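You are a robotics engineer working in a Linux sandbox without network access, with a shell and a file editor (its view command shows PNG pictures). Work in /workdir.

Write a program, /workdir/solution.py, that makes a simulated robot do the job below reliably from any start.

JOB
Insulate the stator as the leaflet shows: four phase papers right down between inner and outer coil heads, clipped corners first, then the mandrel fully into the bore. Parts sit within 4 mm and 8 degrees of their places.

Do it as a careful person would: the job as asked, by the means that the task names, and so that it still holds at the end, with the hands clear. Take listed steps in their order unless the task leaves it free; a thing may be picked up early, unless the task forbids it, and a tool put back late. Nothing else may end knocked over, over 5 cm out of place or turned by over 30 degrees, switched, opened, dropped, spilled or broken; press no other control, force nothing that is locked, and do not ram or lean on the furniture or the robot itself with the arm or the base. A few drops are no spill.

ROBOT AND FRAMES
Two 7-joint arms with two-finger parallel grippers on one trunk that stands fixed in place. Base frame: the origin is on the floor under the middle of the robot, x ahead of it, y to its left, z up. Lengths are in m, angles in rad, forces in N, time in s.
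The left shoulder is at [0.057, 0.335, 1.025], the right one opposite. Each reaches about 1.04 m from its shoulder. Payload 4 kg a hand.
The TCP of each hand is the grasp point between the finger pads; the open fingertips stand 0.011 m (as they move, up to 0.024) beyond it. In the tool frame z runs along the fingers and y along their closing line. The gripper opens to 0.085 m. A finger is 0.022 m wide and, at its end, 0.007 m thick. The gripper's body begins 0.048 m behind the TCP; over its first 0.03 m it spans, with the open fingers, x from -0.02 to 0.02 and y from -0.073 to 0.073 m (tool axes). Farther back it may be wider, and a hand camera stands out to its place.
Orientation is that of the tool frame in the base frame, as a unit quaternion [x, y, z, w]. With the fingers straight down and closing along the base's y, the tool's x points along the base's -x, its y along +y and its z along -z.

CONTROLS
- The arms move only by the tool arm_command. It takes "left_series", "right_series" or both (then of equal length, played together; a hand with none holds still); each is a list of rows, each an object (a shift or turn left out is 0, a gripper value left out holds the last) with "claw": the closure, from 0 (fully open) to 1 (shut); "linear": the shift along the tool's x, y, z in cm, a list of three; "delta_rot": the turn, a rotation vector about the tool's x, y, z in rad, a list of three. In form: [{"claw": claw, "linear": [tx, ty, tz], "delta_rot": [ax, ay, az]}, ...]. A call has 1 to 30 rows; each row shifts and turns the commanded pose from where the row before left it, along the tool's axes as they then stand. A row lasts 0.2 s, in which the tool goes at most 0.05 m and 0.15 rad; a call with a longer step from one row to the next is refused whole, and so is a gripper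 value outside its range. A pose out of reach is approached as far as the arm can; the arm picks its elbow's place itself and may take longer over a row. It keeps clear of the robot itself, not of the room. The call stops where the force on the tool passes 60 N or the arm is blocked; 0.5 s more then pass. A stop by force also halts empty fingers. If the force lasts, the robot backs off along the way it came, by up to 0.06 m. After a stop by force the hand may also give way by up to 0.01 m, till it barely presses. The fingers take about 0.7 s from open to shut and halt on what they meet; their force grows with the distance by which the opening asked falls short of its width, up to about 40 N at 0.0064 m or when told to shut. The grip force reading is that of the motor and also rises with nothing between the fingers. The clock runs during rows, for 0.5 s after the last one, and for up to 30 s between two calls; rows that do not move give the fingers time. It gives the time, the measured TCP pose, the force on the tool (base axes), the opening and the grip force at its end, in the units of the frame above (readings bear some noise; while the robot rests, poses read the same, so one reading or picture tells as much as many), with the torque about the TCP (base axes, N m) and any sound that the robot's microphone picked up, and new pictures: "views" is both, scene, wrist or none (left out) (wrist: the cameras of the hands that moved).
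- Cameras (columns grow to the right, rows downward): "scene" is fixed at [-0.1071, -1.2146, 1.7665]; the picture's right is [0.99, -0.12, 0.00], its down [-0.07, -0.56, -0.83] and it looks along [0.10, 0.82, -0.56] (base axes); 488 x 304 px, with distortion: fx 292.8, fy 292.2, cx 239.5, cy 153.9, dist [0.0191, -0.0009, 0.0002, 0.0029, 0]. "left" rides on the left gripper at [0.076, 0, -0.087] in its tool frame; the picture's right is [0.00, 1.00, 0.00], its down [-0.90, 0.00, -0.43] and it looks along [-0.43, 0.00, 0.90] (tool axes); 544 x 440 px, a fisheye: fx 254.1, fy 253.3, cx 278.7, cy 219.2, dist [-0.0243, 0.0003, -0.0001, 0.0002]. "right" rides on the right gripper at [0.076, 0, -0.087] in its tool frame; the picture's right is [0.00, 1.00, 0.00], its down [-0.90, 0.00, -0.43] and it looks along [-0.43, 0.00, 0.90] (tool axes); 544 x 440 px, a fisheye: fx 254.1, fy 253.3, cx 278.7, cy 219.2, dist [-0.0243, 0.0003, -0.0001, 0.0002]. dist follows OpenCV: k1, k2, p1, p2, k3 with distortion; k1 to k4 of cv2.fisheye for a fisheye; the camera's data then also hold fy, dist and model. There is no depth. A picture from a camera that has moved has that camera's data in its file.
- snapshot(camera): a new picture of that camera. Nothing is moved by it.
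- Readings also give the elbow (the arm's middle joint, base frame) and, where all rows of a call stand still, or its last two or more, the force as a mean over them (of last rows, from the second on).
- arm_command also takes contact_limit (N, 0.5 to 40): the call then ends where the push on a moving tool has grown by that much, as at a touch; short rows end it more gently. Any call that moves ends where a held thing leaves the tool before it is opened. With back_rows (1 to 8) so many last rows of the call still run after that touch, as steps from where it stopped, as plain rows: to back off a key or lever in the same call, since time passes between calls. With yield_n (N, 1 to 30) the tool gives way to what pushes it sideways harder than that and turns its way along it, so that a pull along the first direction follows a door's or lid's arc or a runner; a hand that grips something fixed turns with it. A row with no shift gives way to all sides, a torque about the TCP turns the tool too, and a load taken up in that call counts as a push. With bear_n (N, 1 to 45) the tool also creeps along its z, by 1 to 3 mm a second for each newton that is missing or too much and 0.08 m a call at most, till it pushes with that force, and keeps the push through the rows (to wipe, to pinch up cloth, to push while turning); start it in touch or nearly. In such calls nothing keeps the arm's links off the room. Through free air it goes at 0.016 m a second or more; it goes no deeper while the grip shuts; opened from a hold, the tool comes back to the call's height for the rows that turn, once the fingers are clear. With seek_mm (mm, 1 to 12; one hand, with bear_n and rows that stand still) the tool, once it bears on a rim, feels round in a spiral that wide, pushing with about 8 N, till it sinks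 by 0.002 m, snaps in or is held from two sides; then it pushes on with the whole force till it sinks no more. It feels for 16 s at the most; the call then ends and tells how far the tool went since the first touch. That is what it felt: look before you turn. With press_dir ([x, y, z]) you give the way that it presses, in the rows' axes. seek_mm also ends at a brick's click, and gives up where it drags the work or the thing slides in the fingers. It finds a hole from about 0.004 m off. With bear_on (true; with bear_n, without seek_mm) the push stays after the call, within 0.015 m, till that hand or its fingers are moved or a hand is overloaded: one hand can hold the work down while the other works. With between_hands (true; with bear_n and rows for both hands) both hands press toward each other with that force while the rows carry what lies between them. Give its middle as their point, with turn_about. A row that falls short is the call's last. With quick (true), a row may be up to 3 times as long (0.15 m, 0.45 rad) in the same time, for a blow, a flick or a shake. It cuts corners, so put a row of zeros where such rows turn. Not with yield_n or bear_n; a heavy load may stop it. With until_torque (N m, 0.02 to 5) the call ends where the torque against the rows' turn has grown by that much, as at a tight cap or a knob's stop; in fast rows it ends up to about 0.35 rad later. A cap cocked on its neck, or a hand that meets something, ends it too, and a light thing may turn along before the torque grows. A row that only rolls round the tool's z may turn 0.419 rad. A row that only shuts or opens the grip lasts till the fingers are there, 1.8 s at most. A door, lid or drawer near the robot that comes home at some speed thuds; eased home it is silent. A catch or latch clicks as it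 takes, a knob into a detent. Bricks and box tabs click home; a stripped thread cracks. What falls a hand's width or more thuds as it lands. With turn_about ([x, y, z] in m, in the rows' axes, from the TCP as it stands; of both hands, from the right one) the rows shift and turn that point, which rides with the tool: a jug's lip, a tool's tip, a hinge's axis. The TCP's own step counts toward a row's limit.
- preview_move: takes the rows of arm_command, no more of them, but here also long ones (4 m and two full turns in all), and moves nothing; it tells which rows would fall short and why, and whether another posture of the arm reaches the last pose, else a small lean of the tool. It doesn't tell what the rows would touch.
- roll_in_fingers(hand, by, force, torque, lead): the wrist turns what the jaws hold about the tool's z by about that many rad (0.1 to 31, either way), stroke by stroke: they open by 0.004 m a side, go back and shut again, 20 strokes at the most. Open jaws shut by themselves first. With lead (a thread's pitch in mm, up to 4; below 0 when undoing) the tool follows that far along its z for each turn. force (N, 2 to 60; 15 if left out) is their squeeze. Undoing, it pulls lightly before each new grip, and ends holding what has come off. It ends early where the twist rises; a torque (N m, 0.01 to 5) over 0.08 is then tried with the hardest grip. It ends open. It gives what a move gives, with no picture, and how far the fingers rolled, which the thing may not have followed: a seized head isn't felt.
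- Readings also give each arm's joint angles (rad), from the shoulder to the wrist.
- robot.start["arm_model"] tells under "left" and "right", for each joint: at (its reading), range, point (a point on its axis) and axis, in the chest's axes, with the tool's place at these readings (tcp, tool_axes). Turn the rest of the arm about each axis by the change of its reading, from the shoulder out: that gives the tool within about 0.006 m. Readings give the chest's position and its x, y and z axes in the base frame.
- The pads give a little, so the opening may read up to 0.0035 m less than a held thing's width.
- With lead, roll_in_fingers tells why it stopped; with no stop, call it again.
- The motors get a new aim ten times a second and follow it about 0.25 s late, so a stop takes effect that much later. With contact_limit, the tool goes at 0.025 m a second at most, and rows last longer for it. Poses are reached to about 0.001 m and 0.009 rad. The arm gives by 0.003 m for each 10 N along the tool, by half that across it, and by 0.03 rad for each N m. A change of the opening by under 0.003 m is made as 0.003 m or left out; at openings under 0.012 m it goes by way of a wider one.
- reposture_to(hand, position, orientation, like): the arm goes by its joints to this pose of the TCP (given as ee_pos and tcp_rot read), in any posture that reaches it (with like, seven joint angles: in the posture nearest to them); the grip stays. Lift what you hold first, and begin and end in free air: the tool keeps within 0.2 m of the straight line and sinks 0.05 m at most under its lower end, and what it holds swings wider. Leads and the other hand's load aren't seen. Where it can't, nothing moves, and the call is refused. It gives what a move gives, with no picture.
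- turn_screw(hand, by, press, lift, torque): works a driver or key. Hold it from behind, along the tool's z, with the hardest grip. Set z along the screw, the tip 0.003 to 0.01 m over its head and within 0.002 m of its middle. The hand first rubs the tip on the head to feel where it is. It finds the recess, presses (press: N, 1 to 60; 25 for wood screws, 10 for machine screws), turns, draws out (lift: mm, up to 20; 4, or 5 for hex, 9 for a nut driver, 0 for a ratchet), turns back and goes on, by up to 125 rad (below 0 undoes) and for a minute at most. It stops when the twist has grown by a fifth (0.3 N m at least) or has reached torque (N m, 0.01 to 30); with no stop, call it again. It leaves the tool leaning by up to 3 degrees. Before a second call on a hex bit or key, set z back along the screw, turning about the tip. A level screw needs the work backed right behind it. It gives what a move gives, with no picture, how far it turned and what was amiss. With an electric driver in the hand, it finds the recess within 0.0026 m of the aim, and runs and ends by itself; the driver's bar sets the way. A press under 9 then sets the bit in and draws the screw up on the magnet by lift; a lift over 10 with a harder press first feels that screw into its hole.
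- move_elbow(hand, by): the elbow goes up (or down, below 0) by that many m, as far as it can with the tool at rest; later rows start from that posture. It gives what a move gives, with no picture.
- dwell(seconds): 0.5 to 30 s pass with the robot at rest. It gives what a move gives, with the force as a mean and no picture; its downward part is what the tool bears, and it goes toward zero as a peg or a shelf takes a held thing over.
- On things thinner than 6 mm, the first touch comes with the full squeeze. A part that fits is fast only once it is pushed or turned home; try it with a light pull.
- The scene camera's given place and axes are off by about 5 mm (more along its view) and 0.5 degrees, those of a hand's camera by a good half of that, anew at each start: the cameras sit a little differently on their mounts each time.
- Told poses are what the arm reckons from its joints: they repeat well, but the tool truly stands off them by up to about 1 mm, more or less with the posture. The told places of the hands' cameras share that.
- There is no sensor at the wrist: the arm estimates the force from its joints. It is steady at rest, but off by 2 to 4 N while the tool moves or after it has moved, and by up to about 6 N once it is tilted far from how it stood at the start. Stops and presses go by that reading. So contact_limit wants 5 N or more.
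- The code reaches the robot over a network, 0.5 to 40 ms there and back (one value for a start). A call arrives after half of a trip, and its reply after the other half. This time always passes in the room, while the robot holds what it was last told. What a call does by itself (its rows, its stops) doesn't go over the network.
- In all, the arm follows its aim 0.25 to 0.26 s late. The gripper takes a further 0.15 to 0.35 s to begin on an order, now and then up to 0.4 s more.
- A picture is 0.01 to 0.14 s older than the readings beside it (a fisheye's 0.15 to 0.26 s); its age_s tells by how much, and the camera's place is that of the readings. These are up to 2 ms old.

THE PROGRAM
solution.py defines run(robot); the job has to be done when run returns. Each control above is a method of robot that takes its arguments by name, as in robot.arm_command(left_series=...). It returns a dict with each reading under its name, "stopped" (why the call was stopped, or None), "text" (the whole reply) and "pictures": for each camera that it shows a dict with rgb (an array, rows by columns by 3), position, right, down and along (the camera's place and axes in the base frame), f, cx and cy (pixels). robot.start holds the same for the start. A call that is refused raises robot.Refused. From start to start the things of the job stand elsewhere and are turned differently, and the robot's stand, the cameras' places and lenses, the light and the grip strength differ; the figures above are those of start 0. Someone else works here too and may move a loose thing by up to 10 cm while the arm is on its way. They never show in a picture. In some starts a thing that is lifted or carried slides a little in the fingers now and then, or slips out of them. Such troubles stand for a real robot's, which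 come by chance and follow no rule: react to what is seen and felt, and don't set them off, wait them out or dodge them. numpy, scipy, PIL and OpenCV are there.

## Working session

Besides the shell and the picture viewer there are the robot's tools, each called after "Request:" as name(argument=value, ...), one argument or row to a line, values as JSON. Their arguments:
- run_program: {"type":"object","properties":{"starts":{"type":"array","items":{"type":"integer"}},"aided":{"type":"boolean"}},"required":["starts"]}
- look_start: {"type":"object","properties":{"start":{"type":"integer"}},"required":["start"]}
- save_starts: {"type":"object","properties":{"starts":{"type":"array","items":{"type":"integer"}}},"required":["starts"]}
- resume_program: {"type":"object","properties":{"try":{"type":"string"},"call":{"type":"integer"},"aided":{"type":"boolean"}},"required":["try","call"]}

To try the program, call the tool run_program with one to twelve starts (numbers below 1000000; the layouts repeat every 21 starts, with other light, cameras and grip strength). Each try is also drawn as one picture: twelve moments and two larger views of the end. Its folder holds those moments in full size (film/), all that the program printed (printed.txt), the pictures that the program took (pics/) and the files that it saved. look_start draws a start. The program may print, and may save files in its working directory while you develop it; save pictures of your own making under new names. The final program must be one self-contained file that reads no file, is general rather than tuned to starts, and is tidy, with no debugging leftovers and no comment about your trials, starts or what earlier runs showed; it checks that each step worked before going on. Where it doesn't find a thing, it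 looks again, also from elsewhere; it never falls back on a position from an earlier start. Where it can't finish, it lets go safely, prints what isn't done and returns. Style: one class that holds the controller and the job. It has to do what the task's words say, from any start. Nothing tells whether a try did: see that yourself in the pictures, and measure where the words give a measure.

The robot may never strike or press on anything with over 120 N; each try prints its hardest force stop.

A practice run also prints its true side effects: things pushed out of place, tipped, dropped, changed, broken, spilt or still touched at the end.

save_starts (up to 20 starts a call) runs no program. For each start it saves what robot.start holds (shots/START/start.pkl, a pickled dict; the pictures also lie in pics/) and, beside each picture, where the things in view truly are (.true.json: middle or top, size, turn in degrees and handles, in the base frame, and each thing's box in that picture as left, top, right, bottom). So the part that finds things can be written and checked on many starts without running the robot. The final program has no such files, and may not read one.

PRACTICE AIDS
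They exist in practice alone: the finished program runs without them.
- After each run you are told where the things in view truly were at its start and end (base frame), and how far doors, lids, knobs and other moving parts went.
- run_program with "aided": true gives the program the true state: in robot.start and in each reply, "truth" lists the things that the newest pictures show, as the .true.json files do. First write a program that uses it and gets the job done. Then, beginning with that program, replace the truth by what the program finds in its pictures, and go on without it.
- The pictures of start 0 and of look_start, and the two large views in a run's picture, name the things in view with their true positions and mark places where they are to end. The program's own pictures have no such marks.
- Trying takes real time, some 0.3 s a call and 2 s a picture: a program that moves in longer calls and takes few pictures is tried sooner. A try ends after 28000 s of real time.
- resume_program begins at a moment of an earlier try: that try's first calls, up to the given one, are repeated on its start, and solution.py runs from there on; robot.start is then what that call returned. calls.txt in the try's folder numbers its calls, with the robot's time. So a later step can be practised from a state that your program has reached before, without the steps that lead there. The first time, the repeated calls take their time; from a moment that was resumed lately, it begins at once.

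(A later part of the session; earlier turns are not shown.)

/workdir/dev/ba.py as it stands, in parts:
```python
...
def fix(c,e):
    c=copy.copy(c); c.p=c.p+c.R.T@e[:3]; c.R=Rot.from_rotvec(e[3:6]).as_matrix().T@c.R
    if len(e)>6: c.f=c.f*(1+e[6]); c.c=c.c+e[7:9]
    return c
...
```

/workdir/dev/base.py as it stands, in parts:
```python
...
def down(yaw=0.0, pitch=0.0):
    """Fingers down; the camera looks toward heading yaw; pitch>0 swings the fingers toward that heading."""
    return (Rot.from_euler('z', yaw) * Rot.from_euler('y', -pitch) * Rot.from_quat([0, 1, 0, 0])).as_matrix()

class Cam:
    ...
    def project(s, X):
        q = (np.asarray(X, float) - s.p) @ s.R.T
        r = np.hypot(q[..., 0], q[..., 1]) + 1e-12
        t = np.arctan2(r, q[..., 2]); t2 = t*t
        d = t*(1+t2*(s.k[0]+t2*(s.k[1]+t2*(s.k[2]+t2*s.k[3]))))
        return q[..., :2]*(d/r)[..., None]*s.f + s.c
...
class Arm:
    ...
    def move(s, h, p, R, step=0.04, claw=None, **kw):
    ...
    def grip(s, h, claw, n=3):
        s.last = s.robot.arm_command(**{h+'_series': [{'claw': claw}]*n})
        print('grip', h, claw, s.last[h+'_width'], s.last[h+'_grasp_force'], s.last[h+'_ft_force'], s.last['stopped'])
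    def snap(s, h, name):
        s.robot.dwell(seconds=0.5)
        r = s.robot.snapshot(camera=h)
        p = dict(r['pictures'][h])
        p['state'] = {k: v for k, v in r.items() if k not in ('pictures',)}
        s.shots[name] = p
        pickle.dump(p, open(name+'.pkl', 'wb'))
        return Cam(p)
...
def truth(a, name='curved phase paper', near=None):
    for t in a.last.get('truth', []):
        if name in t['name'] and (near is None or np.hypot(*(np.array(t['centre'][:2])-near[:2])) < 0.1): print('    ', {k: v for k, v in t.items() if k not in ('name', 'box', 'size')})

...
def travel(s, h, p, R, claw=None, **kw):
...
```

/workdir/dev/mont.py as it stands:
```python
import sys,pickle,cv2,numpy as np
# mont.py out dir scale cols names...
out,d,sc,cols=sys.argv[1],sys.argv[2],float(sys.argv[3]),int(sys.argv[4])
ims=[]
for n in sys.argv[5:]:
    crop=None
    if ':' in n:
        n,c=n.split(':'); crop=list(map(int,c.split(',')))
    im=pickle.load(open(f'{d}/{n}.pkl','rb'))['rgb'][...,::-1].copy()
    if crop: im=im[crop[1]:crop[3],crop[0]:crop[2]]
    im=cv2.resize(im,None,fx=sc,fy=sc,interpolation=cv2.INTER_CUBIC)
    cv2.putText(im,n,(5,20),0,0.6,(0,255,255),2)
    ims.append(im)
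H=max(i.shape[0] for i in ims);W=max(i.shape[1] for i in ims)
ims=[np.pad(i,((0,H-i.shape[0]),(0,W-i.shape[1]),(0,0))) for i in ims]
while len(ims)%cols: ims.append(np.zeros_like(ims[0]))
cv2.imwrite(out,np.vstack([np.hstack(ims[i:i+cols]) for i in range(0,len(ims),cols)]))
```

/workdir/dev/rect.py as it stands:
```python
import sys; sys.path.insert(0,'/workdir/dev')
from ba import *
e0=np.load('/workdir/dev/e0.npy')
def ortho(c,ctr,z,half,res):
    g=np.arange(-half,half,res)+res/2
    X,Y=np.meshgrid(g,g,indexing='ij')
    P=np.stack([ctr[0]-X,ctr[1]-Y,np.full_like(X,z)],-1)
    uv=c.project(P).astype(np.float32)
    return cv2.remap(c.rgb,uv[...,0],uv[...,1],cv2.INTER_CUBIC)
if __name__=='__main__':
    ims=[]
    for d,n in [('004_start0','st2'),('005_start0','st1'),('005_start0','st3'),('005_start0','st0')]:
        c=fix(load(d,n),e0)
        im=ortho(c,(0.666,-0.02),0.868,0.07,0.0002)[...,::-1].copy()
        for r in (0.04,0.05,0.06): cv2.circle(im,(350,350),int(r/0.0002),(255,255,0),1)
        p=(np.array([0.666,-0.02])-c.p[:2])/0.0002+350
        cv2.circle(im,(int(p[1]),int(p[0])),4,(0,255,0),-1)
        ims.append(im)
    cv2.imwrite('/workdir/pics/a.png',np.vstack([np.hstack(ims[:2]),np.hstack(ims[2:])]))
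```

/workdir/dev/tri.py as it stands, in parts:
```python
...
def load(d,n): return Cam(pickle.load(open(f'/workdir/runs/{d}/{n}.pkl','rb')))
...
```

```bash
cd /workdir; sed 's/stopped in row \([0-9]*\).*as m[a-z]*/STOP\1/' runs/009_start0/printed.txt | grep -v "0.77\], 'yaw': -24.0" | sed "s/'foot_top_z'.*//" | cut -c1-260 | head -78
```

```text
travel right [ 0.35 -0.45  1.15] err [-0.4 -0.2 -1.8] 0.0045 None [-0.079, -0.01, 0.318, 1.541, 0.002, 1.609, -2.749] [ 0.54  1.61 -2.77] 10.9
PAPER 3
{'stopped': None, 'text': 'every row is in reach', 'every row is in reach': '', 'truth': [{'name': 'curved phase paper', 'centre': [0.528, 0.207, 0.77], 'size': [0.008, 0.051, 0.036], 'yaw': -24.0, 'tilt': 0, 
travel left [0.6455 0.1846 0.9414] err [-0.   0.2 -0.7] 0.0027 None [-0.278, 0.881, -0.59, 1.101, -0.084, 1.23, 1.56] [ 0.63  1.32 -1.82] 14.2
move left [0.6455 0.1846 0.8414] err [ 0.1  0.2 -0. ] 0.0024  [0.2, 0.2, -0.7] [-0.284, 1.0, -0.574, 1.213, -0.058, 1.026, 1.632] 15.3
move left [0.6455 0.1846 0.8014] err [-0.1  0.5 -0. ] 0.0026  [-0.2, 1.2, 0.5] [-0.283, 1.059, -0.565, 1.234, -0.045, 0.956, 1.656] 18.6
grip left 1.0 0.0016 33.4 [-0.4, 1.3, 0.9] None
move left [0.6455 0.1846 0.8314] err [-0.4  0.8  0.2] 0.0033  [-0.3, 1.2, 0.2] [-0.286, 1.014, -0.574, 1.222, -0.052, 1.007, 1.637] 22.0
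     {'centre': [0.638, 0.158, 0.8], 'yaw': -24.0, 'tilt': 1, 
move left [0.6455 0.1846 0.9414] err [-0.7  0.3  0.7] 0.0034  [-1.3, 0.3, -1.7] [-0.281, 0.88, -0.599, 1.103, -0.077, 1.23, 1.557] 23.2
travel left [0.709  0.0084 0.9454] err [ 0.5  1.2 -0. ] 0.0056 None [0.117, 0.904, -0.419, 0.965, -0.089, 0.981, 0.944] [ 0.66  1.04 -1.14] 25.8
move left [0.709  0.0084 0.9214] err [0.1 0.9 0.2] 0.0024  [-0.6, -0.2, -0.3] [0.11, 0.929, -0.424, 1.002, -0.091, 0.929, 0.963] 26.9
     {'centre': [0.713, -0.019, 0.89], 'yaw': 0.0, 'tilt': 1, 
move left [0.709  0.0084 0.8924] err [ 0.4  0.5 22.4] 0.0053 STOP8 [-0.7, -0.9, 1.2] [0.105, 0.932, -0.428, 1.021, -0.091, 0.901, 0.972] 30.1
     {'centre': [0.713, -0.02, 0.884], 'yaw': 0.0, 'tilt': 1, 
grip left 0.85 0.0128 0.2 [-0.6, -1.0, -0.5] None
move left [0.709  0.0084 0.9454] err [-0.1  0.9 -0. ] 0.0025  [-1.0, 2.0, -0.6] [0.112, 0.908, -0.424, 0.962, -0.093, 0.986, 0.948] 33.0
     {'centre': [0.655, -0.026, 0.756], 'yaw': 135.0, 'tilt': 90, 
PAPER 0
travel left [0.5162 0.1861 0.9415] err [-0.8  0.2  1.6] 0.0035 None [0.906, 0.473, 0.525, 1.73, 0.175, 0.89, -1.379] [0.49 0.96 1.65] 38.2
move left [0.5162 0.1861 0.8415] err [-1.1  0.7  1.1] 0.0051  [-2.6, 0.3, -0.9] [0.878, 0.644, 0.496, 1.847, 0.14, 0.621, -1.422] 39.5
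move left [0.5162 0.1861 0.8015] err [-1.8  0.6  0.5] 0.0078  [-3.8, 0.2, -0.9] [0.867, 0.724, 0.483, 1.874, 0.12, 0.52, -1.438] 42.7
grip left 1.0 0.0016 33.4 [-3.0, 0.1, -1.0] None
move left [0.5162 0.1861 0.8315] err [-1.2  0.2  1.7] 0.0051  [-1.9, 0.7, -1.1] [0.876, 0.661, 0.496, 1.855, 0.131, 0.597, -1.422] 46.3
     {'centre': [0.528, 0.208, 0.801], 'yaw': -24.0, 'tilt': 1, 
move left [0.5162 0.1861 0.9415] err [-0.6  0.4  1.3] 0.0088  [-2.9, 1.0, -1.2] [0.909, 0.476, 0.531, 1.724, 0.169, 0.897, -1.37] 47.5
travel left [ 0.6421 -0.0632  0.9455] err [-0.4 -0.4  0.3] 0.0076 None [0.667, 0.771, 0.047, 1.1, 0.106, 0.916, -0.368] [0.63 0.92 0.4 ] 51.2
move left [ 0.6421 -0.0632  0.9215] err [-0.4  0.1  0.1] 0.0075  [-1.6, 0.7, -1.3] [0.67, 0.791, 0.051, 1.141, 0.108, 0.855, -0.379] 52.4
     {'centre': [0.667, -0.067, 0.89], 'yaw': -89.0, 'tilt': 1, 
     {'centre': [0.655, -0.026, 0.756], 'yaw': 135.0, 'tilt': 90, 
move left [ 0.6421 -0.0632  0.8925] err [ 0.1 -0.1  3.3] 0.0046  [0.3, -0.1, 3.5] [0.672, 0.815, 0.054, 1.183, 0.113, 0.785, -0.386] 57.0
     {'centre': [0.667, -0.067, 0.864], 'yaw': -90.0, 'tilt': 1, 
     {'centre': [0.655, -0.026, 0.756], 'yaw': 135.0, 'tilt': 90, 
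grip left 0.85 0.0128 0.0 [-1.5, 0.0, -0.9] None
move left [ 0.6421 -0.0632  0.9455] err [-0.5 -0.   0.7] 0.0046  [-2.1, 0.3, -2.1] [0.668, 0.766, 0.049, 1.112, 0.108, 0.904, -0.368] 60.7
     {'centre': [0.668, -0.067, 0.864], 'yaw': -90.0, 'tilt': 0, 
     {'centre': [0.655, -0.026, 0.756], 'yaw': 135.0, 'tilt': 90, 
PAPER 1
travel left [0.5591 0.177  0.9391] err [-0.1  0.3  1.3] 0.0081 None [0.447, 0.595, 0.265, 1.393, -0.164, 1.18, -1.011] [0.57 1.17 1.15] 64.5
move left [0.5591 0.177  0.8391] err [-0.9  0.2  1.4] 0.0084  [-1.1, 0.0, 0.5] [0.435, 0.717, 0.237, 1.525, -0.199, 0.93, -0.979] 65.6
move left [0.5591 0.177  0.7991] err [-0.6  0.2  0.9] 0.0084  [-1.2, 1.0, -1.2] [0.426, 0.78, 0.223, 1.557, -0.218, 0.836, -0.963] 68.8
grip left 1.0 0.002 33.4 [-1.0, 0.9, -0.9] None
move left [0.5591 0.177  0.8291] err [-1.   0.1  1.4] 0.0081  [-0.2, -0.1, -1.9] [0.435, 0.731, 0.236, 1.536, -0.204, 0.906, -0.976] 72.5
     {'centre': [0.564, 0.191, 0.801], 'yaw': -24.0, 'tilt': 0, 
move left [0.5591 0.177  0.9391] err [-0.2  0.   2.2] 0.0081  [-1.2, 0.3, -0.2] [0.449, 0.595, 0.264, 1.389, -0.162, 1.183, -1.012] 73.8
travel left [ 0.6189 -0.0042  0.9431] err [-0.5 -0.3  1.7] 0.0083 None [0.436, 0.96, -0.339, 0.688, 0.276, 1.529, 1.22] [ 0.69  1.52 -1.33] 79.6
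move left [ 0.6189 -0.0042  0.9191] err [-0.6  0.3  0.6] 0.007  [-2.7, 1.4, 0.8] [0.429, 0.97, -0.339, 0.75, 0.278, 1.461, 1.22] 80.7
     {'centre': [0.668, -0.067, 0.864], 'yaw': -90.0, 'tilt': 0, 
     {'centre': [0.618, -0.024, 0.888], 'yaw': -177.0, 'tilt': 3, 
     {'centre': [0.655, -0.026, 0.756], 'yaw': 135.0, 'tilt': 90, 
move left [ 0.6189 -0.0042  0.8901] err [ 0.2  1.  24.5] 0.0076 STOP7 [-2.1, 1.1, 0.8] [0.422, 0.97, -0.34, 0.768, 0.278, 1.44, 1.222] 83.8
     {'centre': [0.668, -0.067, 0.864], 'yaw': -90.0, 'tilt': 0, 
     {'centre': [0.619, -0.024, 0.884], 'yaw': -177.0, 'tilt': 1, 
     {'centre': [0.655, -0.026, 0.756], 'yaw': 135.0, 'tilt': 90, 
grip left 0.85 0.0128 0.0 [-2.3, 0.8, 0.2] None
move left [ 0.6189 -0.0042  0.9431] err [-0.6 -1.   0.9] 0.0068  [-1.7, 0.6, -0.3] [0.44, 0.958, -0.335, 0.693, 0.276, 1.522, 1.218] 86.2
     {'centre': [0.668, -0.067, 0.864], 'yaw': -90.0, 'tilt': 0, 
     {'centre': [0.622, -0.025, 0.864], 'yaw': -175.0, 'tilt': 0, 
     {'centre': [0.655, -0.026, 0.756], 'yaw': 135.0, 'tilt': 90, 
PAPER 2
travel left [0.6088 0.2062 0.9404] err [-1.5 -1.9  0.5] 0.0088 None [-0.503, 0.869, -0.703, 1.337, -0.239, 1.1, 1.71] [ 0.58  1.29 -2.05] 90.0
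move left [0.6088 0.2062 0.8404] err [-0.4 -0.5  2.1] 0.0086  [-0.3, 0.9, -0.8] [-0.497, 1.021, -0.675, 1.401, -0.201, 0.932, 1.805] 91.9
move left [0.6088 0.2062 0.8004] err [-0.9 -0.2  2. ] 0.0073  [0.1, 0.1, -1.5] [-0.492, 1.089, -0.665, 1.41, -0.185, 0.871, 1.84] 95.1
grip left 1.0 0.0012 32.9 [0.2, 0.0, -1.5] None
move left [0.6088 0.2062 0.8304] err [-1.9 -0.7  1. ] 0.0047  [0.5, 0.7, -1.5] [-0.497, 1.038, -0.677, 1.408, -0.192, 0.913, 1.81] 99.5
     {'centre': [0.599, 0.174, 0.8], 'yaw': -26.0, 'tilt': 1, 
move left [0.6088 0.2062 0.9404] err [-1.4 -0.5  1.3] 0.0089  [-0.8, 1.0, -2.0] [-0.508, 0.874, -0.714, 1.328, -0.223, 1.108, 1.698] 100.7
travel left [0.6338 0.0217 0.9444] err [-1.  -0.9  0.2] 0.0068 None [1.213, 0.819, 0.775, 1.429, 0.176, 0.703, -1.227] [0.57 0.92 1.71] 106.0
move left [0.6338 0.0217 0.9204] err [-0.7 -0.8  0. ] 0.0056  [-3.1, -0.1, -0.4] [1.211, 0.853, 0.771, 1.456, 0.169, 0.653, -1.248] 107.1
     {'centre': [0.668, -0.067, 0.864], 'yaw': -90.0, 'tilt': 0, 
     {'centre': [0.622, -0.025, 0.864], 'yaw': -175.0, 'tilt': 0, 
     {'centre': [0.665, 0.025, 0.889], 'yaw': 88.0, 'tilt': 2, 
     {'centre': [0.655, -0.026, 0.756], 'yaw': 135.0, 'tilt': 90, 
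move left [0.6338 0.0217 0.8914] err [-1.1 -1.1 20.2] 0.0078 STOP8 [-2.7, -0.1, -1.1] [1.215, 0.867, 0.773, 1.466, 0.168, 0.632, -1.26] 110.4
     {'centre': [0.668, -0.067, 0.864], 'yaw': -90.0, 'tilt': 0, 
     {'centre': [0.622, -0.025, 0.864], 'yaw': -175.0, 'tilt': 0, 
     {'centre': [0.666, 0.025, 0.882], 'yaw': 89.0, 'tilt': 6, 
     {'centre': [0.655, -0.026, 0.756], 'yaw': 135.0, 'tilt': 90, 
```

```bash
cd /workdir; python3 dev/mont.py pics/a.png runs/009_start0 1.5 4 a3:110,50,450,350 c3:110,50,450,350 c0:110,50,450,350 d0:110,50,450,350 c1:110,50,450,350 c2:110,50,450,350 d2:110,50,450,350 m0:110,50,450,350 m1:110,50,450,350 m2:110,50,450,350 m3:110,50,450,350 m4:110,50,450,350; tail -12 runs/009_start0/calls.txt
```

```text
87 134.3 s arm_command
88 135.3 s dwell
89 135.4 s snapshot
90 137.6 s arm_command
91 138.6 s dwell
92 138.7 s snapshot
93 141.0 s arm_command
94 142.1 s dwell
95 142.1 s snapshot
96 144.3 s arm_command
97 145.4 s dwell
98 145.4 s snapshot
```

View /workdir/pics/a.png

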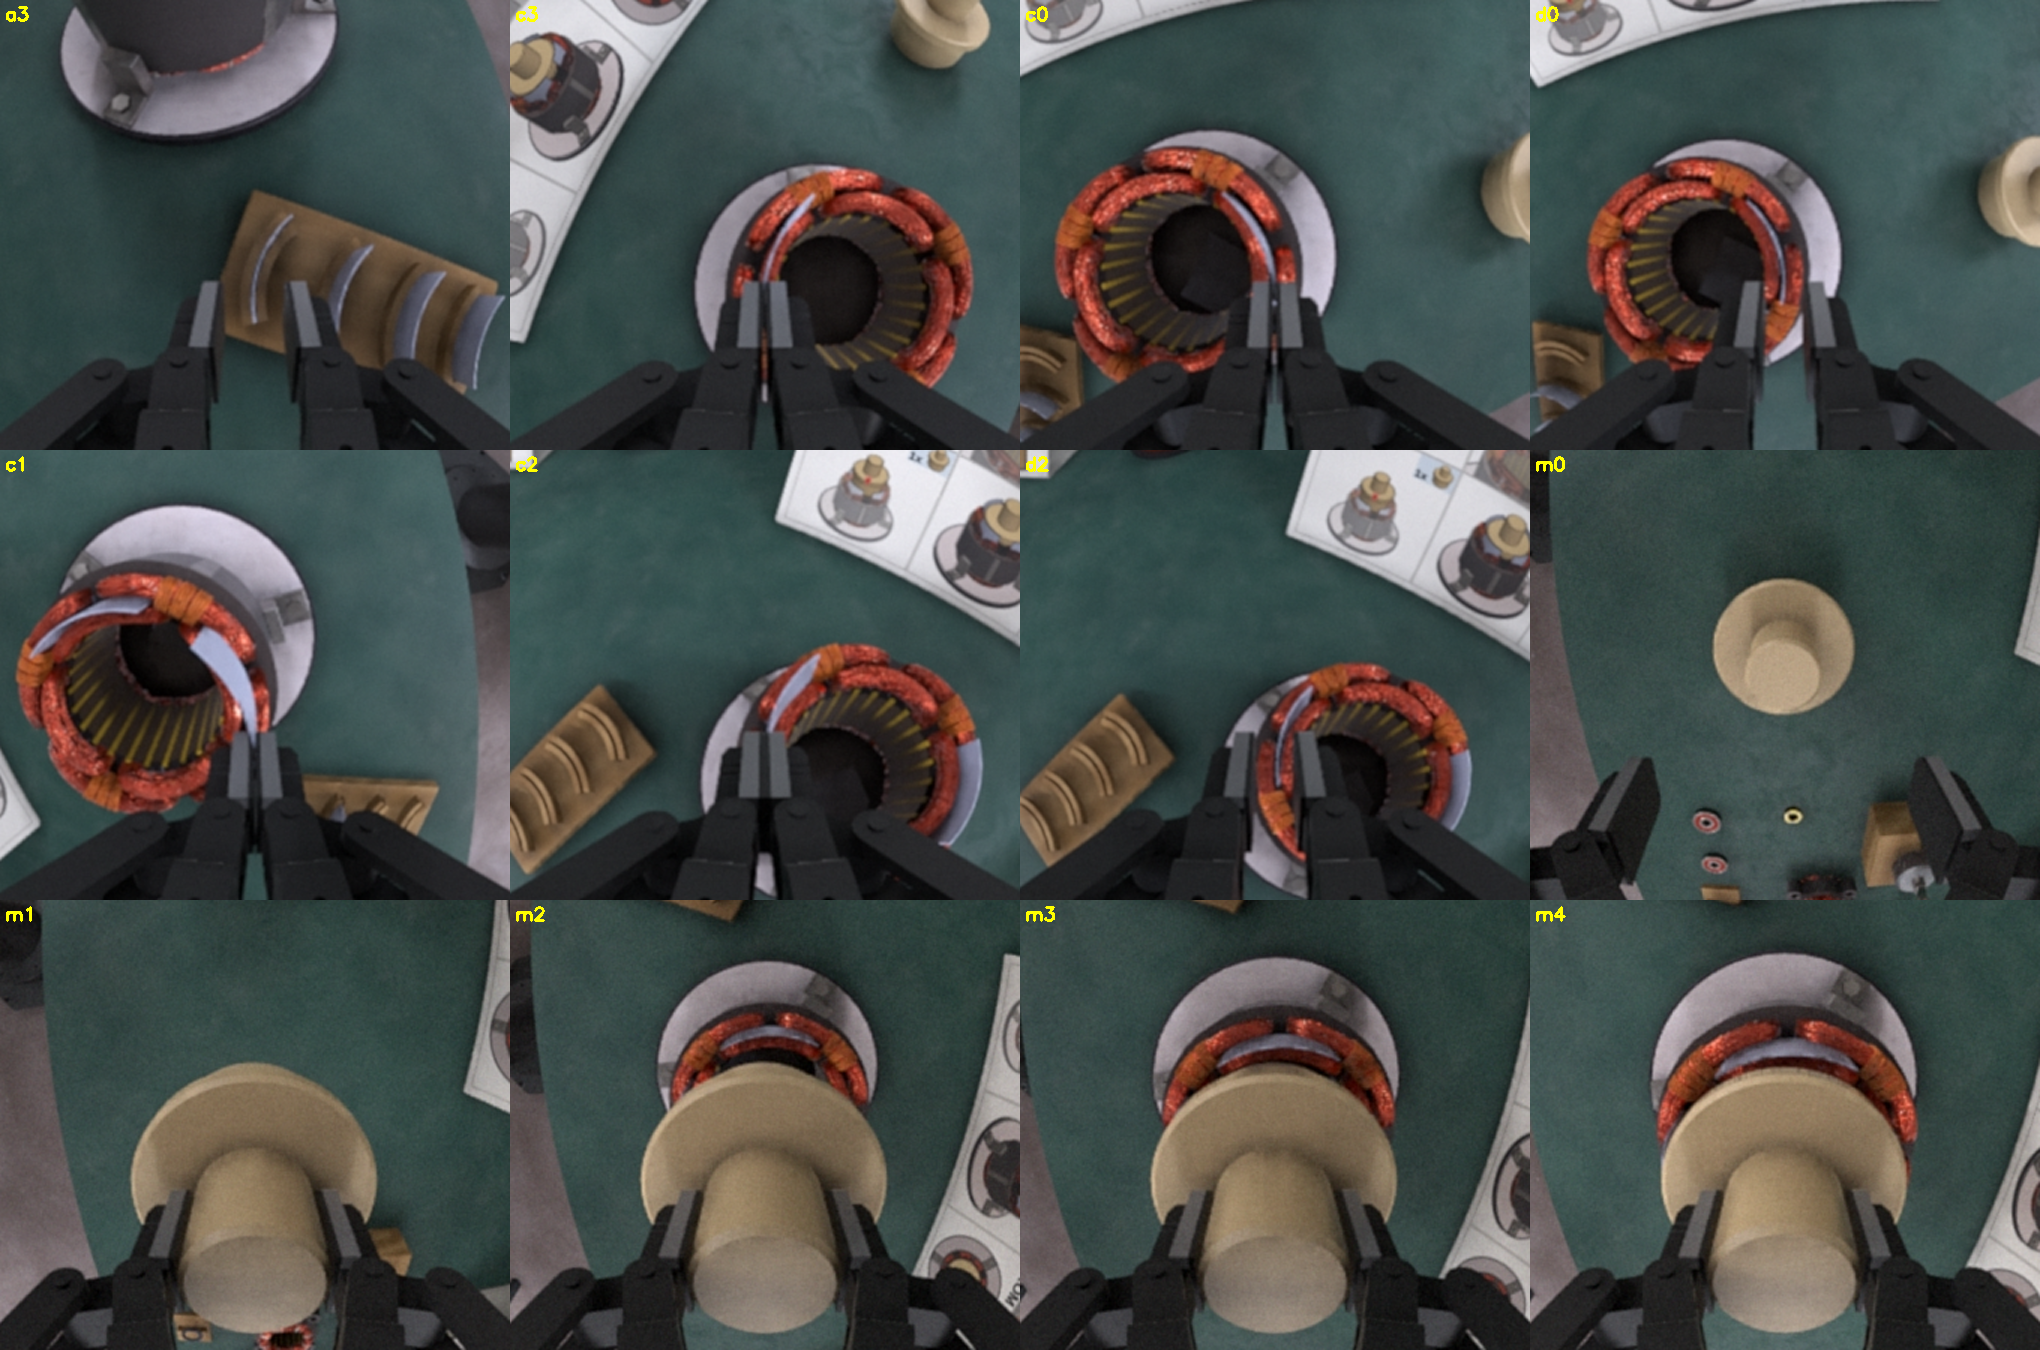

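```bash
cd /workdir; cat > dev/e1.py <<'EOF'
def run(robot):
    a = Arm(robot)
    d = np.radians; Z = np.array([0, 0, 1.])
    C = np.array([0.6675, -0.0205, 0]); R = down(d(-90))
    a.move('right', C+Z*0.95, R)
    for z in np.arange(0.94, 0.885, -0.006):
        a.move('right', C+Z*z, R, step=0.003, contact_limit=15, views='wrist'); truth(a, 'mandrel')
        if a.last['stopped']: break
    a.snap('right', 'm4')
    a.grip('right', 0.2, 5)
    a.move('right', C+Z*0.97, R, views='wrist'); truth(a, 'mandrel'); truth(a)
    a.snap('right', 'm5')
    a.travel('right', [0.56, -0.12, 0.97], down(d(35)-2*np.pi-0.5, d(35)))
    a.snap('right', 'm6')
    a.travel('left', [0.50, 0.10, 1.0], down(d(90)))
    a.snap('right', 'hand0')
    a.travel('right', [0.42, -0.10, 1.12], down(d(90), d(70)))
    a.snap('right', 'hand1')
    a.travel('left', [0.45, 0.10, 1.03], down(d(180)))
    a.snap('right', 'hand2')
EOF
cat dev/base.py dev/e1.py > solution.py
```

```text
(no output)
```

Request:
resume_program(
  try="009_start0",
  call=94,
  aided=true,
)

```text
start 0: the program ran to its end; ended at 184 s after 30 calls; force stops 0; side effects: none; picture: runs/010_start0/film.png
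truly, at the start (base frame, m): curved phase paper middle [0.528, 0.207, 0.77], turned -24.0 degrees; curved phase paper middle [0.565, 0.191, 0.77], turned -24.0 degrees; curved phase paper middle [0.601, 0.174, 0.77], turned -24.0 degrees; curved phase paper middle [0.638, 0.158, 0.77], turned -24.0 degrees; short stepped mandrel middle [0.641, -0.29, 0.793], turned 126.0 degrees; phase paper holder middle [0.582, 0.183, 0.752], turned -24.0 degrees
truly, at the end (base frame, m): curved phase paper middle [0.668, -0.067, 0.864], turned -90.0 degrees; curved phase paper middle [0.622, -0.025, 0.864], turned -175.0 degrees; curved phase paper middle [0.669, 0.027, 0.864], turned 93.0 degrees; curved phase paper middle [0.655, -0.026, 0.756], turned 135.0 degrees; short stepped mandrel middle [0.669, -0.02, 0.869], turned 126.0 degrees; phase paper holder middle [0.581, 0.183, 0.752], turned -24.0 degrees
truly, parts that move: brown spares mailer right inner wall turns from 90 (shut) to 0 (open) degrees: 0 at the start, 0 to 0 on the way, 0 at the end; brown spares mailer right wall top turns from 90 (shut) to 0 (open) degrees: 0 at the start, 0 to 0 on the way, 0 at the end; brown spares mailer right outer wall turns from 90 (shut) to 0 (open) degrees: -0 at the start, -0 to -0 on the way, -0 at the end; brown spares mailer right back ear turns from 90 (shut) to 0 (open) degrees: 0 at the start, 0 to 0 on the way, 0 at the end; brown spares mailer right front ear turns from 90 (shut) to 0 (open) degrees: -0 at the start, -0 to -0 on the way, -0 at the end
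1.569, 0.99] 148.8
     {'centre': [0.669, -0.02, 0.879], 'yaw': 126.0, 'tilt': 0, 'foot_top_z': [0.825, 0.933]}
move right [ 0.6675 -0.0205  0.91  ] err [ 1.4 -0.4  0.4] 0.0042  [3.8, -0.3, -1.8] [0.374, 1.093, -0.426, 0.529, 0.377, 1.557, 0.988] 149.9
     {'centre': [0.669, -0.02, 0.872], 'yaw': 126.0, 'tilt': 0, 'foot_top_z': [0.819, 0.926]}
move right [ 0.6675 -0.0205  0.904 ] err [ 1.3 -0.1  3.3] 0.0042  [5.0, -0.6, 3.7] [0.374, 1.094, -0.426, 0.534, 0.375, 1.552, 0.988] 151.1
     {'centre': [0.669, -0.02, 0.87], 'yaw': 126.0, 'tilt': 0, 'foot_top_z': [0.816, 0.923]}
move right [ 0.6675 -0.0205  0.898 ] err [ 1.3 -0.2  9.3] 0.0042  [5.7, -0.6, 11.0] [0.372, 1.094, -0.426, 0.536, 0.375, 1.55, 0.988] 152.2
     {'centre': [0.669, -0.02, 0.87], 'yaw': 126.0, 'tilt': 0, 'foot_top_z': [0.816, 0.923]}
move right [ 0.6675 -0.0205  0.892 ] err [ 1.4 -0.1 15.2] 0.0063  [4.1, -1.5, 15.7] [0.37, 1.093, -0.426, 0.539, 0.374, 1.545, 0.988] 153.3
     {'centre': [0.669, -0.02, 0.869], 'yaw': 126.0, 'tilt': 0, 'foot_top_z': [0.816, 0.923]}
move right [ 0.6675 -0.0205  0.886 ] err [ 1.3 -0.1 21. ] 0.0122  [1.0, -3.1, 22.5] [0.368, 1.087, -0.426, 0.552, 0.374, 1.534, 0.984] 154.5
     {'centre': [0.669, -0.02, 0.869], 'yaw': 126.0, 'tilt': 0, 'foot_top_z': [0.816, 0.923]}
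grip right 0.2 0.0684 0.0 [1.6, 0.0, 1.7] None
move right [ 0.6675 -0.0205  0.97  ] err [-1.4 -0.4 -0.6] 0.0028  [1.9, -0.6, 0.7] [0.417, 1.103, -0.408, 0.297, 0.368, 1.765, 1.035] 159.5
     {'centre': [0.669, -0.02, 0.869], 'yaw': 126.0, 'tilt': 0, 'foot_top_z': [0.816, 0.923]}
     {'centre': [0.668, -0.067, 0.864], 'yaw': -90.0, 'tilt': 0, 'foot_top_z': [0.846, 0.882]}
     {'centre': [0.622, -0.025, 0.864], 'yaw': -175.0, 'tilt': 0, 'foot_top_z': [0.846, 0.882]}
     {'centre': [0.669, 0.027, 0.864], 'yaw': 93.0, 'tilt': 0, 'foot_top_z': [0.846, 0.882]}
     {'centre': [0.655, -0.026, 0.756], 'yaw': 135.0, 'tilt': 90, 'foot_top_z': [0.752, 0.76]}
travel right [ 0.56 -0.12  0.97] err [-0.9 -0.3 -0.2] 0.0037 None [0.093, 0.382, -0.572, 1.925, 1.026, 0.545, 1.866] [0.43 0.39 2.15] 164.0
travel left [0.5 0.1 1. ] err [-0.9  0.9  0. ] 0.004 None [0.616, 0.476, 0.218, 1.388, -0.101, 1.285, 1.182] [ 0.58  1.29 -1.08] 167.8
travel right [ 0.42 -0.1   1.12] err [-0.1 -0.1  0.1] 0.0036 None [-0.646, 0.367, -0.618, 1.95, -1.082, 1.276, -0.962] [ 0.42  1.46 -0.87] 177.8
travel left [0.45 0.1  1.03] err [ 0.1  0.3 -0.3] 0.0063 None [0.904, 0.384, 0.552, 1.478, -0.202, 1.339, -0.332] [0.56 1.32 0.54] 182.7
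```

```bash
cd /workdir; python3 dev/mont.py pics/a.png runs/010_start0 1.1 3 m5 m6 hand0 hand1 hand2
```

```text
(no output)
```

View /workdir/pics/a.png

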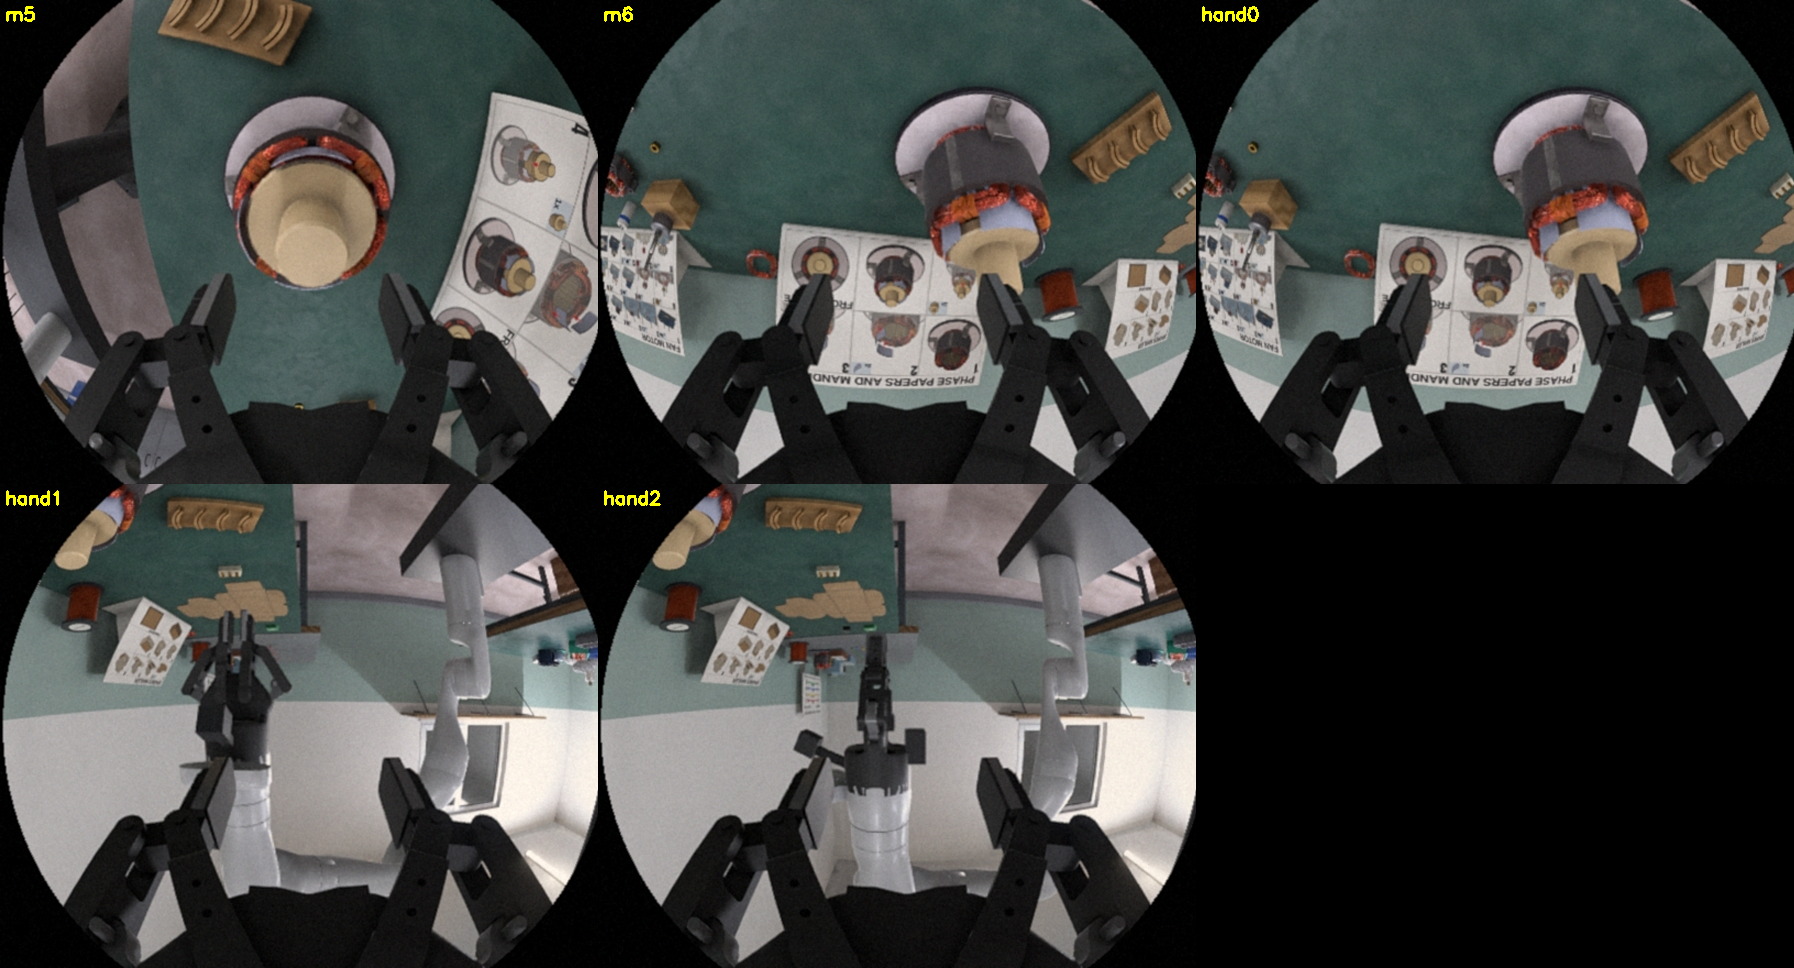

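```bash
cd /workdir; cat > dev/sfit.py <<'EOF'
import sys; sys.path.insert(0,'/workdir/dev')
from rect import *
from scipy.ndimage import gaussian_filter1d
G=dict(Rp=0.094,zp=0.752,Ro=0.0555,Ri=0.045,zo=0.859,zi=0.859,ao=0.004,ai=0.0037,b=0.007,Rb=0.040,tape=0.15)
def pol(r,a,z): return np.stack(np.broadcast_arrays(r*np.cos(a),r*np.sin(a),z),-1)
Q=np.arange(4)[:,None]*np.pi/2
def marks(g,eye):
    out=[]
    a=np.radians(np.arange(0,360,4.))
    out.append(('lum','edge',pol(g['Rp'],a,g['zp']),pol(g['Rp'],a+.01,g['zp']),pol(g['Rp']-.002,a,g['zp'])))
    def tube(R,z,ar,angs,side):
        pts=[]
        for a in (angs,angs+.01):
            er=eye[0]*np.cos(a)+eye[1]*np.sin(a)-R; ez=eye[2]-z
            nr,nz=side*ez,-side*er
            k=np.hypot(ar*nr,g['b']*nz)
            pts.append(pol(R+ar*ar*nr/k,a,z+g['b']**2*nz/k))
        out.append(('cu','edge',*pts,pol(R,angs,z)))
    ao=(Q+np.radians(np.r_[-32:-13:3,14:33:3])).ravel(); ai=(Q+np.radians(np.r_[-21:22:3])).ravel()
    tube(g['Ro'],g['zo'],g['ao'],ao,1); tube(g['Ri'],g['zi'],g['ai'],ai,-1)
    a,z=[m.ravel() for m in np.meshgrid(np.radians(np.arange(7.5,360,15)),[0.838,0.832,0.826,0.818])]
    out.append(('ye','ridge',pol(g['Rb'],a,z),pol(g['Rb'],a,z+.001),pol(g['Rb'],a+.02,z)))
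    for s in (1,-1):
        a,r=[m.ravel() for m in np.meshgrid(Q.ravel()+np.pi/4+s*g['tape'],[0.053,0.055,0.057])]
        out.append(('ye','edge',pol(r,a,0.866),pol(r+.001,a,0.866),pol(r,a-s*.02,0.866)))
    return out
def cross_r(P,eye,z):
    t=(z-P[:,2])/(eye[2]-P[:,2]); X=P+(eye-P)*t[:,None]; return np.hypot(X[:,0],X[:,1])
def visible(i,P,eye):
    if i==0: return np.min([cross_r(P,eye,z) for z in (0.775,0.81,0.846,0.866)],0)>0.07
    if i==1: return cross_r(P,eye,0.864)>0.053
    if i==2: return cross_r(P,eye,0.866)<0.047
    if i==3:
        a=np.arctan2(P[:,1],P[:,0]); facing=(0.04-eye[0]*np.cos(a)-eye[1]*np.sin(a))/np.linalg.norm(eye-P,axis=1)
        return (cross_r(P,eye,0.866)<0.040)&(facing>0.2)
    return np.ones(len(P),bool)
def chans(c):
    f=cv2.GaussianBlur(c.rgb.astype(np.float32),(0,0),0.7); r,g,b=f[...,0],f[...,1],f[...,2]
    return dict(lum=f.mean(2),cu=r-g,ye=g-b)
def search(im,kind,uv,n,reach):
    s=np.arange(-reach-3,reach+3.01,0.5); t=np.stack([-n[:,1],n[:,0]],1)
    prof=0
    for k in (-1,0,1):
        X=(uv[:,None]+n[:,None]*s[:,None]+k*t[:,None]).astype(np.float32)
        prof=prof+cv2.remap(im,X[...,0],X[...,1],1)/3
    sc=gaussian_filter1d(prof,1.6,axis=1,order=1)*4 if kind=='edge' else -gaussian_filter1d(prof,3,axis=1,order=2)*20
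    sc=sc[:,5:-5]; s=s[5:-5]
    j=(sc*np.exp(-0.5*(s/reach)**2))[:,1:-1].argmax(1)+1; r=np.arange(len(j))
    j=np.clip(j+(sc[r,j+1]>sc[r,j]).astype(int)-(sc[r,j-1]>sc[r,j]),1,len(s)-2)
    a,b,c=sc[r,j-1],sc[r,j],sc[r,j+1]
    ok=(b>=a)&(b>=c)&(b>3)
    return s[j]+0.25*(a-c)/np.minimum(a-2*b+c,-1e-6),ok*np.clip(b/15,0,1)
def run(cams,hands,x0,free,vis=None):
    CH=[chans(c) for c in cams]; n=len(cams)
    x=np.r_[x0,np.zeros(12),np.zeros(3*n),[G[k] for k in free]]
    sig=np.r_[1,1,1,np.tile([.002]*3+[.005]*3,2),np.full(3*n,0.0005),[0.01 if k!='tape' else .1 for k in free]]; xp=x.copy()
    def proj(x,i):
        g=dict(G,**dict(zip(free,x[15+3*n:]))); c=fix(cams[i],x[3+6*hands[i]:9+6*hands[i]]); c.p=c.p+x[15+3*i:18+3*i]
        Rz=Rot.from_euler('z',x[2]).as_matrix(); o=np.array([x[0],x[1],0]); eye=Rz.T@(c.p-o)
        return [(m[0],m[1],[c.project(P@Rz.T+o) for P in m[2:]],visible(k,m[2],eye)) for k,m in enumerate(marks(g,eye))]
    for reach in (8,6,4,3,2.5,2.5):
        A=[];B=[];D=[]
        for i in range(n):
            M=proj(x,i); N=[];off=[];W=[]
            for ch,kind,(u,u1,u2),v in M:
                t=u1-u; nn=np.stack([-t[:,1],t[:,0]],1)/np.linalg.norm(t,axis=1)[:,None]; nn*=np.sign(((u2-u)*nn).sum(1))[:,None]
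                o,w=search(CH[i][ch],kind,u,nn,min(reach,4) if kind=='ridge' else reach)
                w=w*v*(u[:,1]>5)*(u[:,1]<235)*(np.hypot(*(u-cams[i].c).T)<260)
                N.append(nn);off.append(o);W.append(w)
            grp=np.concatenate([np.full(len(o),k) for k,o in enumerate(off)])
            N,off,W=map(np.concatenate,(N,off,W)); u0=np.concatenate([m[2][0] for m in M])
            J=np.zeros((len(N),len(x)))
            for k in [0,1,2,*range(3+6*hands[i],9+6*hands[i]),*range(15+3*i,18+3*i),*range(15+3*n,len(x))]:
                y=x.copy();y[k]+=1e-5
                J[:,k]=((np.concatenate([m[2][0] for m in proj(y,i)])-u0)*N).sum(1)/1e-5
            A.append(J);B.append(off);D.append((W,grp,u0,N))
        A_,B_,W=np.vstack(A),np.concatenate(B),np.concatenate([d[0] for d in D]); dx=np.zeros(len(x))
        for it in range(8):
            w=W/(1+((B_-A_@dx)/max(0.6,reach/4))**2)
            dx=np.linalg.solve(A_.T@(A_*w[:,None])+np.diag(sig**-2.),A_.T@(w*B_)+(xp-x)/sig**2)
        x=x+dx
    grp=np.concatenate([d[1] for d in D])
    print('centre',np.round(x[:3],4),'cams',np.round(x[3:15]*1000,1)); print({k:round(v,4) for k,v in zip(free,x[15+3*n:])})
    print(np.round(x[15:15+3*n].reshape(-1,3)*1000,1).tolist())
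    for k in range(6): m=(grp==k)&(W>0); print(k,m.sum(),'med',np.round(np.median(B_[m]),2),'mad',np.round(np.median(np.abs(B_[m])),2))
    ims=[]
    for i in vis or []:
        im=cv2.resize(cams[i].rgb[...,::-1],None,fx=3,fy=3,interpolation=cv2.INTER_CUBIC)
        for w,u,nn,o in zip(D[i][0],D[i][2],D[i][3],B[i]):
            if w>0:
                cv2.line(im,tuple(np.round(u*3+1).astype(int)),tuple(np.round((u+nn*o)*3+1).astype(int)),(255,255,0),1); cv2.circle(im,tuple(np.round(u*3+1).astype(int)),1,(0,255,0),-1)
        ims.append(im[:840,360:1320])
    if ims: cv2.imwrite('/workdir/pics/a.png',np.vstack([np.hstack(ims[i:i+2]) for i in range(0,len(ims),2)]))
    return x
if __name__=='__main__':
    L=[('004_start0','st2',1),('005_start0','st1',1),('005_start0','st3',1),('005_start0','st4',1),('004_start0','st3',1),('005_start0','st0',1),('009_start0','m2',1),('006_start0','h0',0),('006_start0','t0',0),('009_start0','c3',0),('009_start0','c0',0),('009_start0','d0',0),('009_start0','c1',0),('009_start0','c2',0)]
    run([load(d,n) for d,n,h in L],[h for d,n,h in L],[0.669,-0.02,0],list(G),[1,3,7,9])
    print(e0*1000)
EOF
time python3 dev/sfit.py
```

```text
centre [ 0.6703 -0.019   0.0003] cams [-0.4  4.  -0.7  0.2  4.2  0.8 -0.6  2.1  1.1  0.9  4.6 -0.5]
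{'Rp': 0.0971, 'zp': 0.7523, 'Ro': 0.0589, 'Ri': 0.0397, 'zo': 0.8561, 'zi': 0.8617, 'ao': -0.002, 'ai': -0.0058, 'b': 0.0081, 'Rb': 0.04, 'tape': 0.1775}
[[0.4, -0.0, -0.1], [-0.1, 0.1, -0.2], [0.1, -0.1, 0.1], [0.3, -0.3, -0.1], [0.2, -0.0, 0.2], [-0.0, -0.2, 0.0], [0.6, 0.4, 0.1], [-0.1, 0.2, -0.2], [-0.1, -0.5, -0.1], [-0.2, 0.1, -0.1], [-0.3, 0.1, 0.2], [-0.3, 0.3, 0.1], [-0.3, -0.2, -0.1], [-0.2, 0.1, -0.1]]
0 403 med 0.02 mad 0.08
1 411 med -0.0 mad 0.3
2 83 med 0.69 mad 1.06
3 378 med -0.02 mad 0.07
4 81 med -0.01 mad 0.15
5 83 med 0.03 mad 0.15
[-0.80714503  1.87829255 -0.11359349 -0.00204823  4.30405639  0.64168151]
real	0m3.127s
user	0m3.482s
sys	0m0.250s
```

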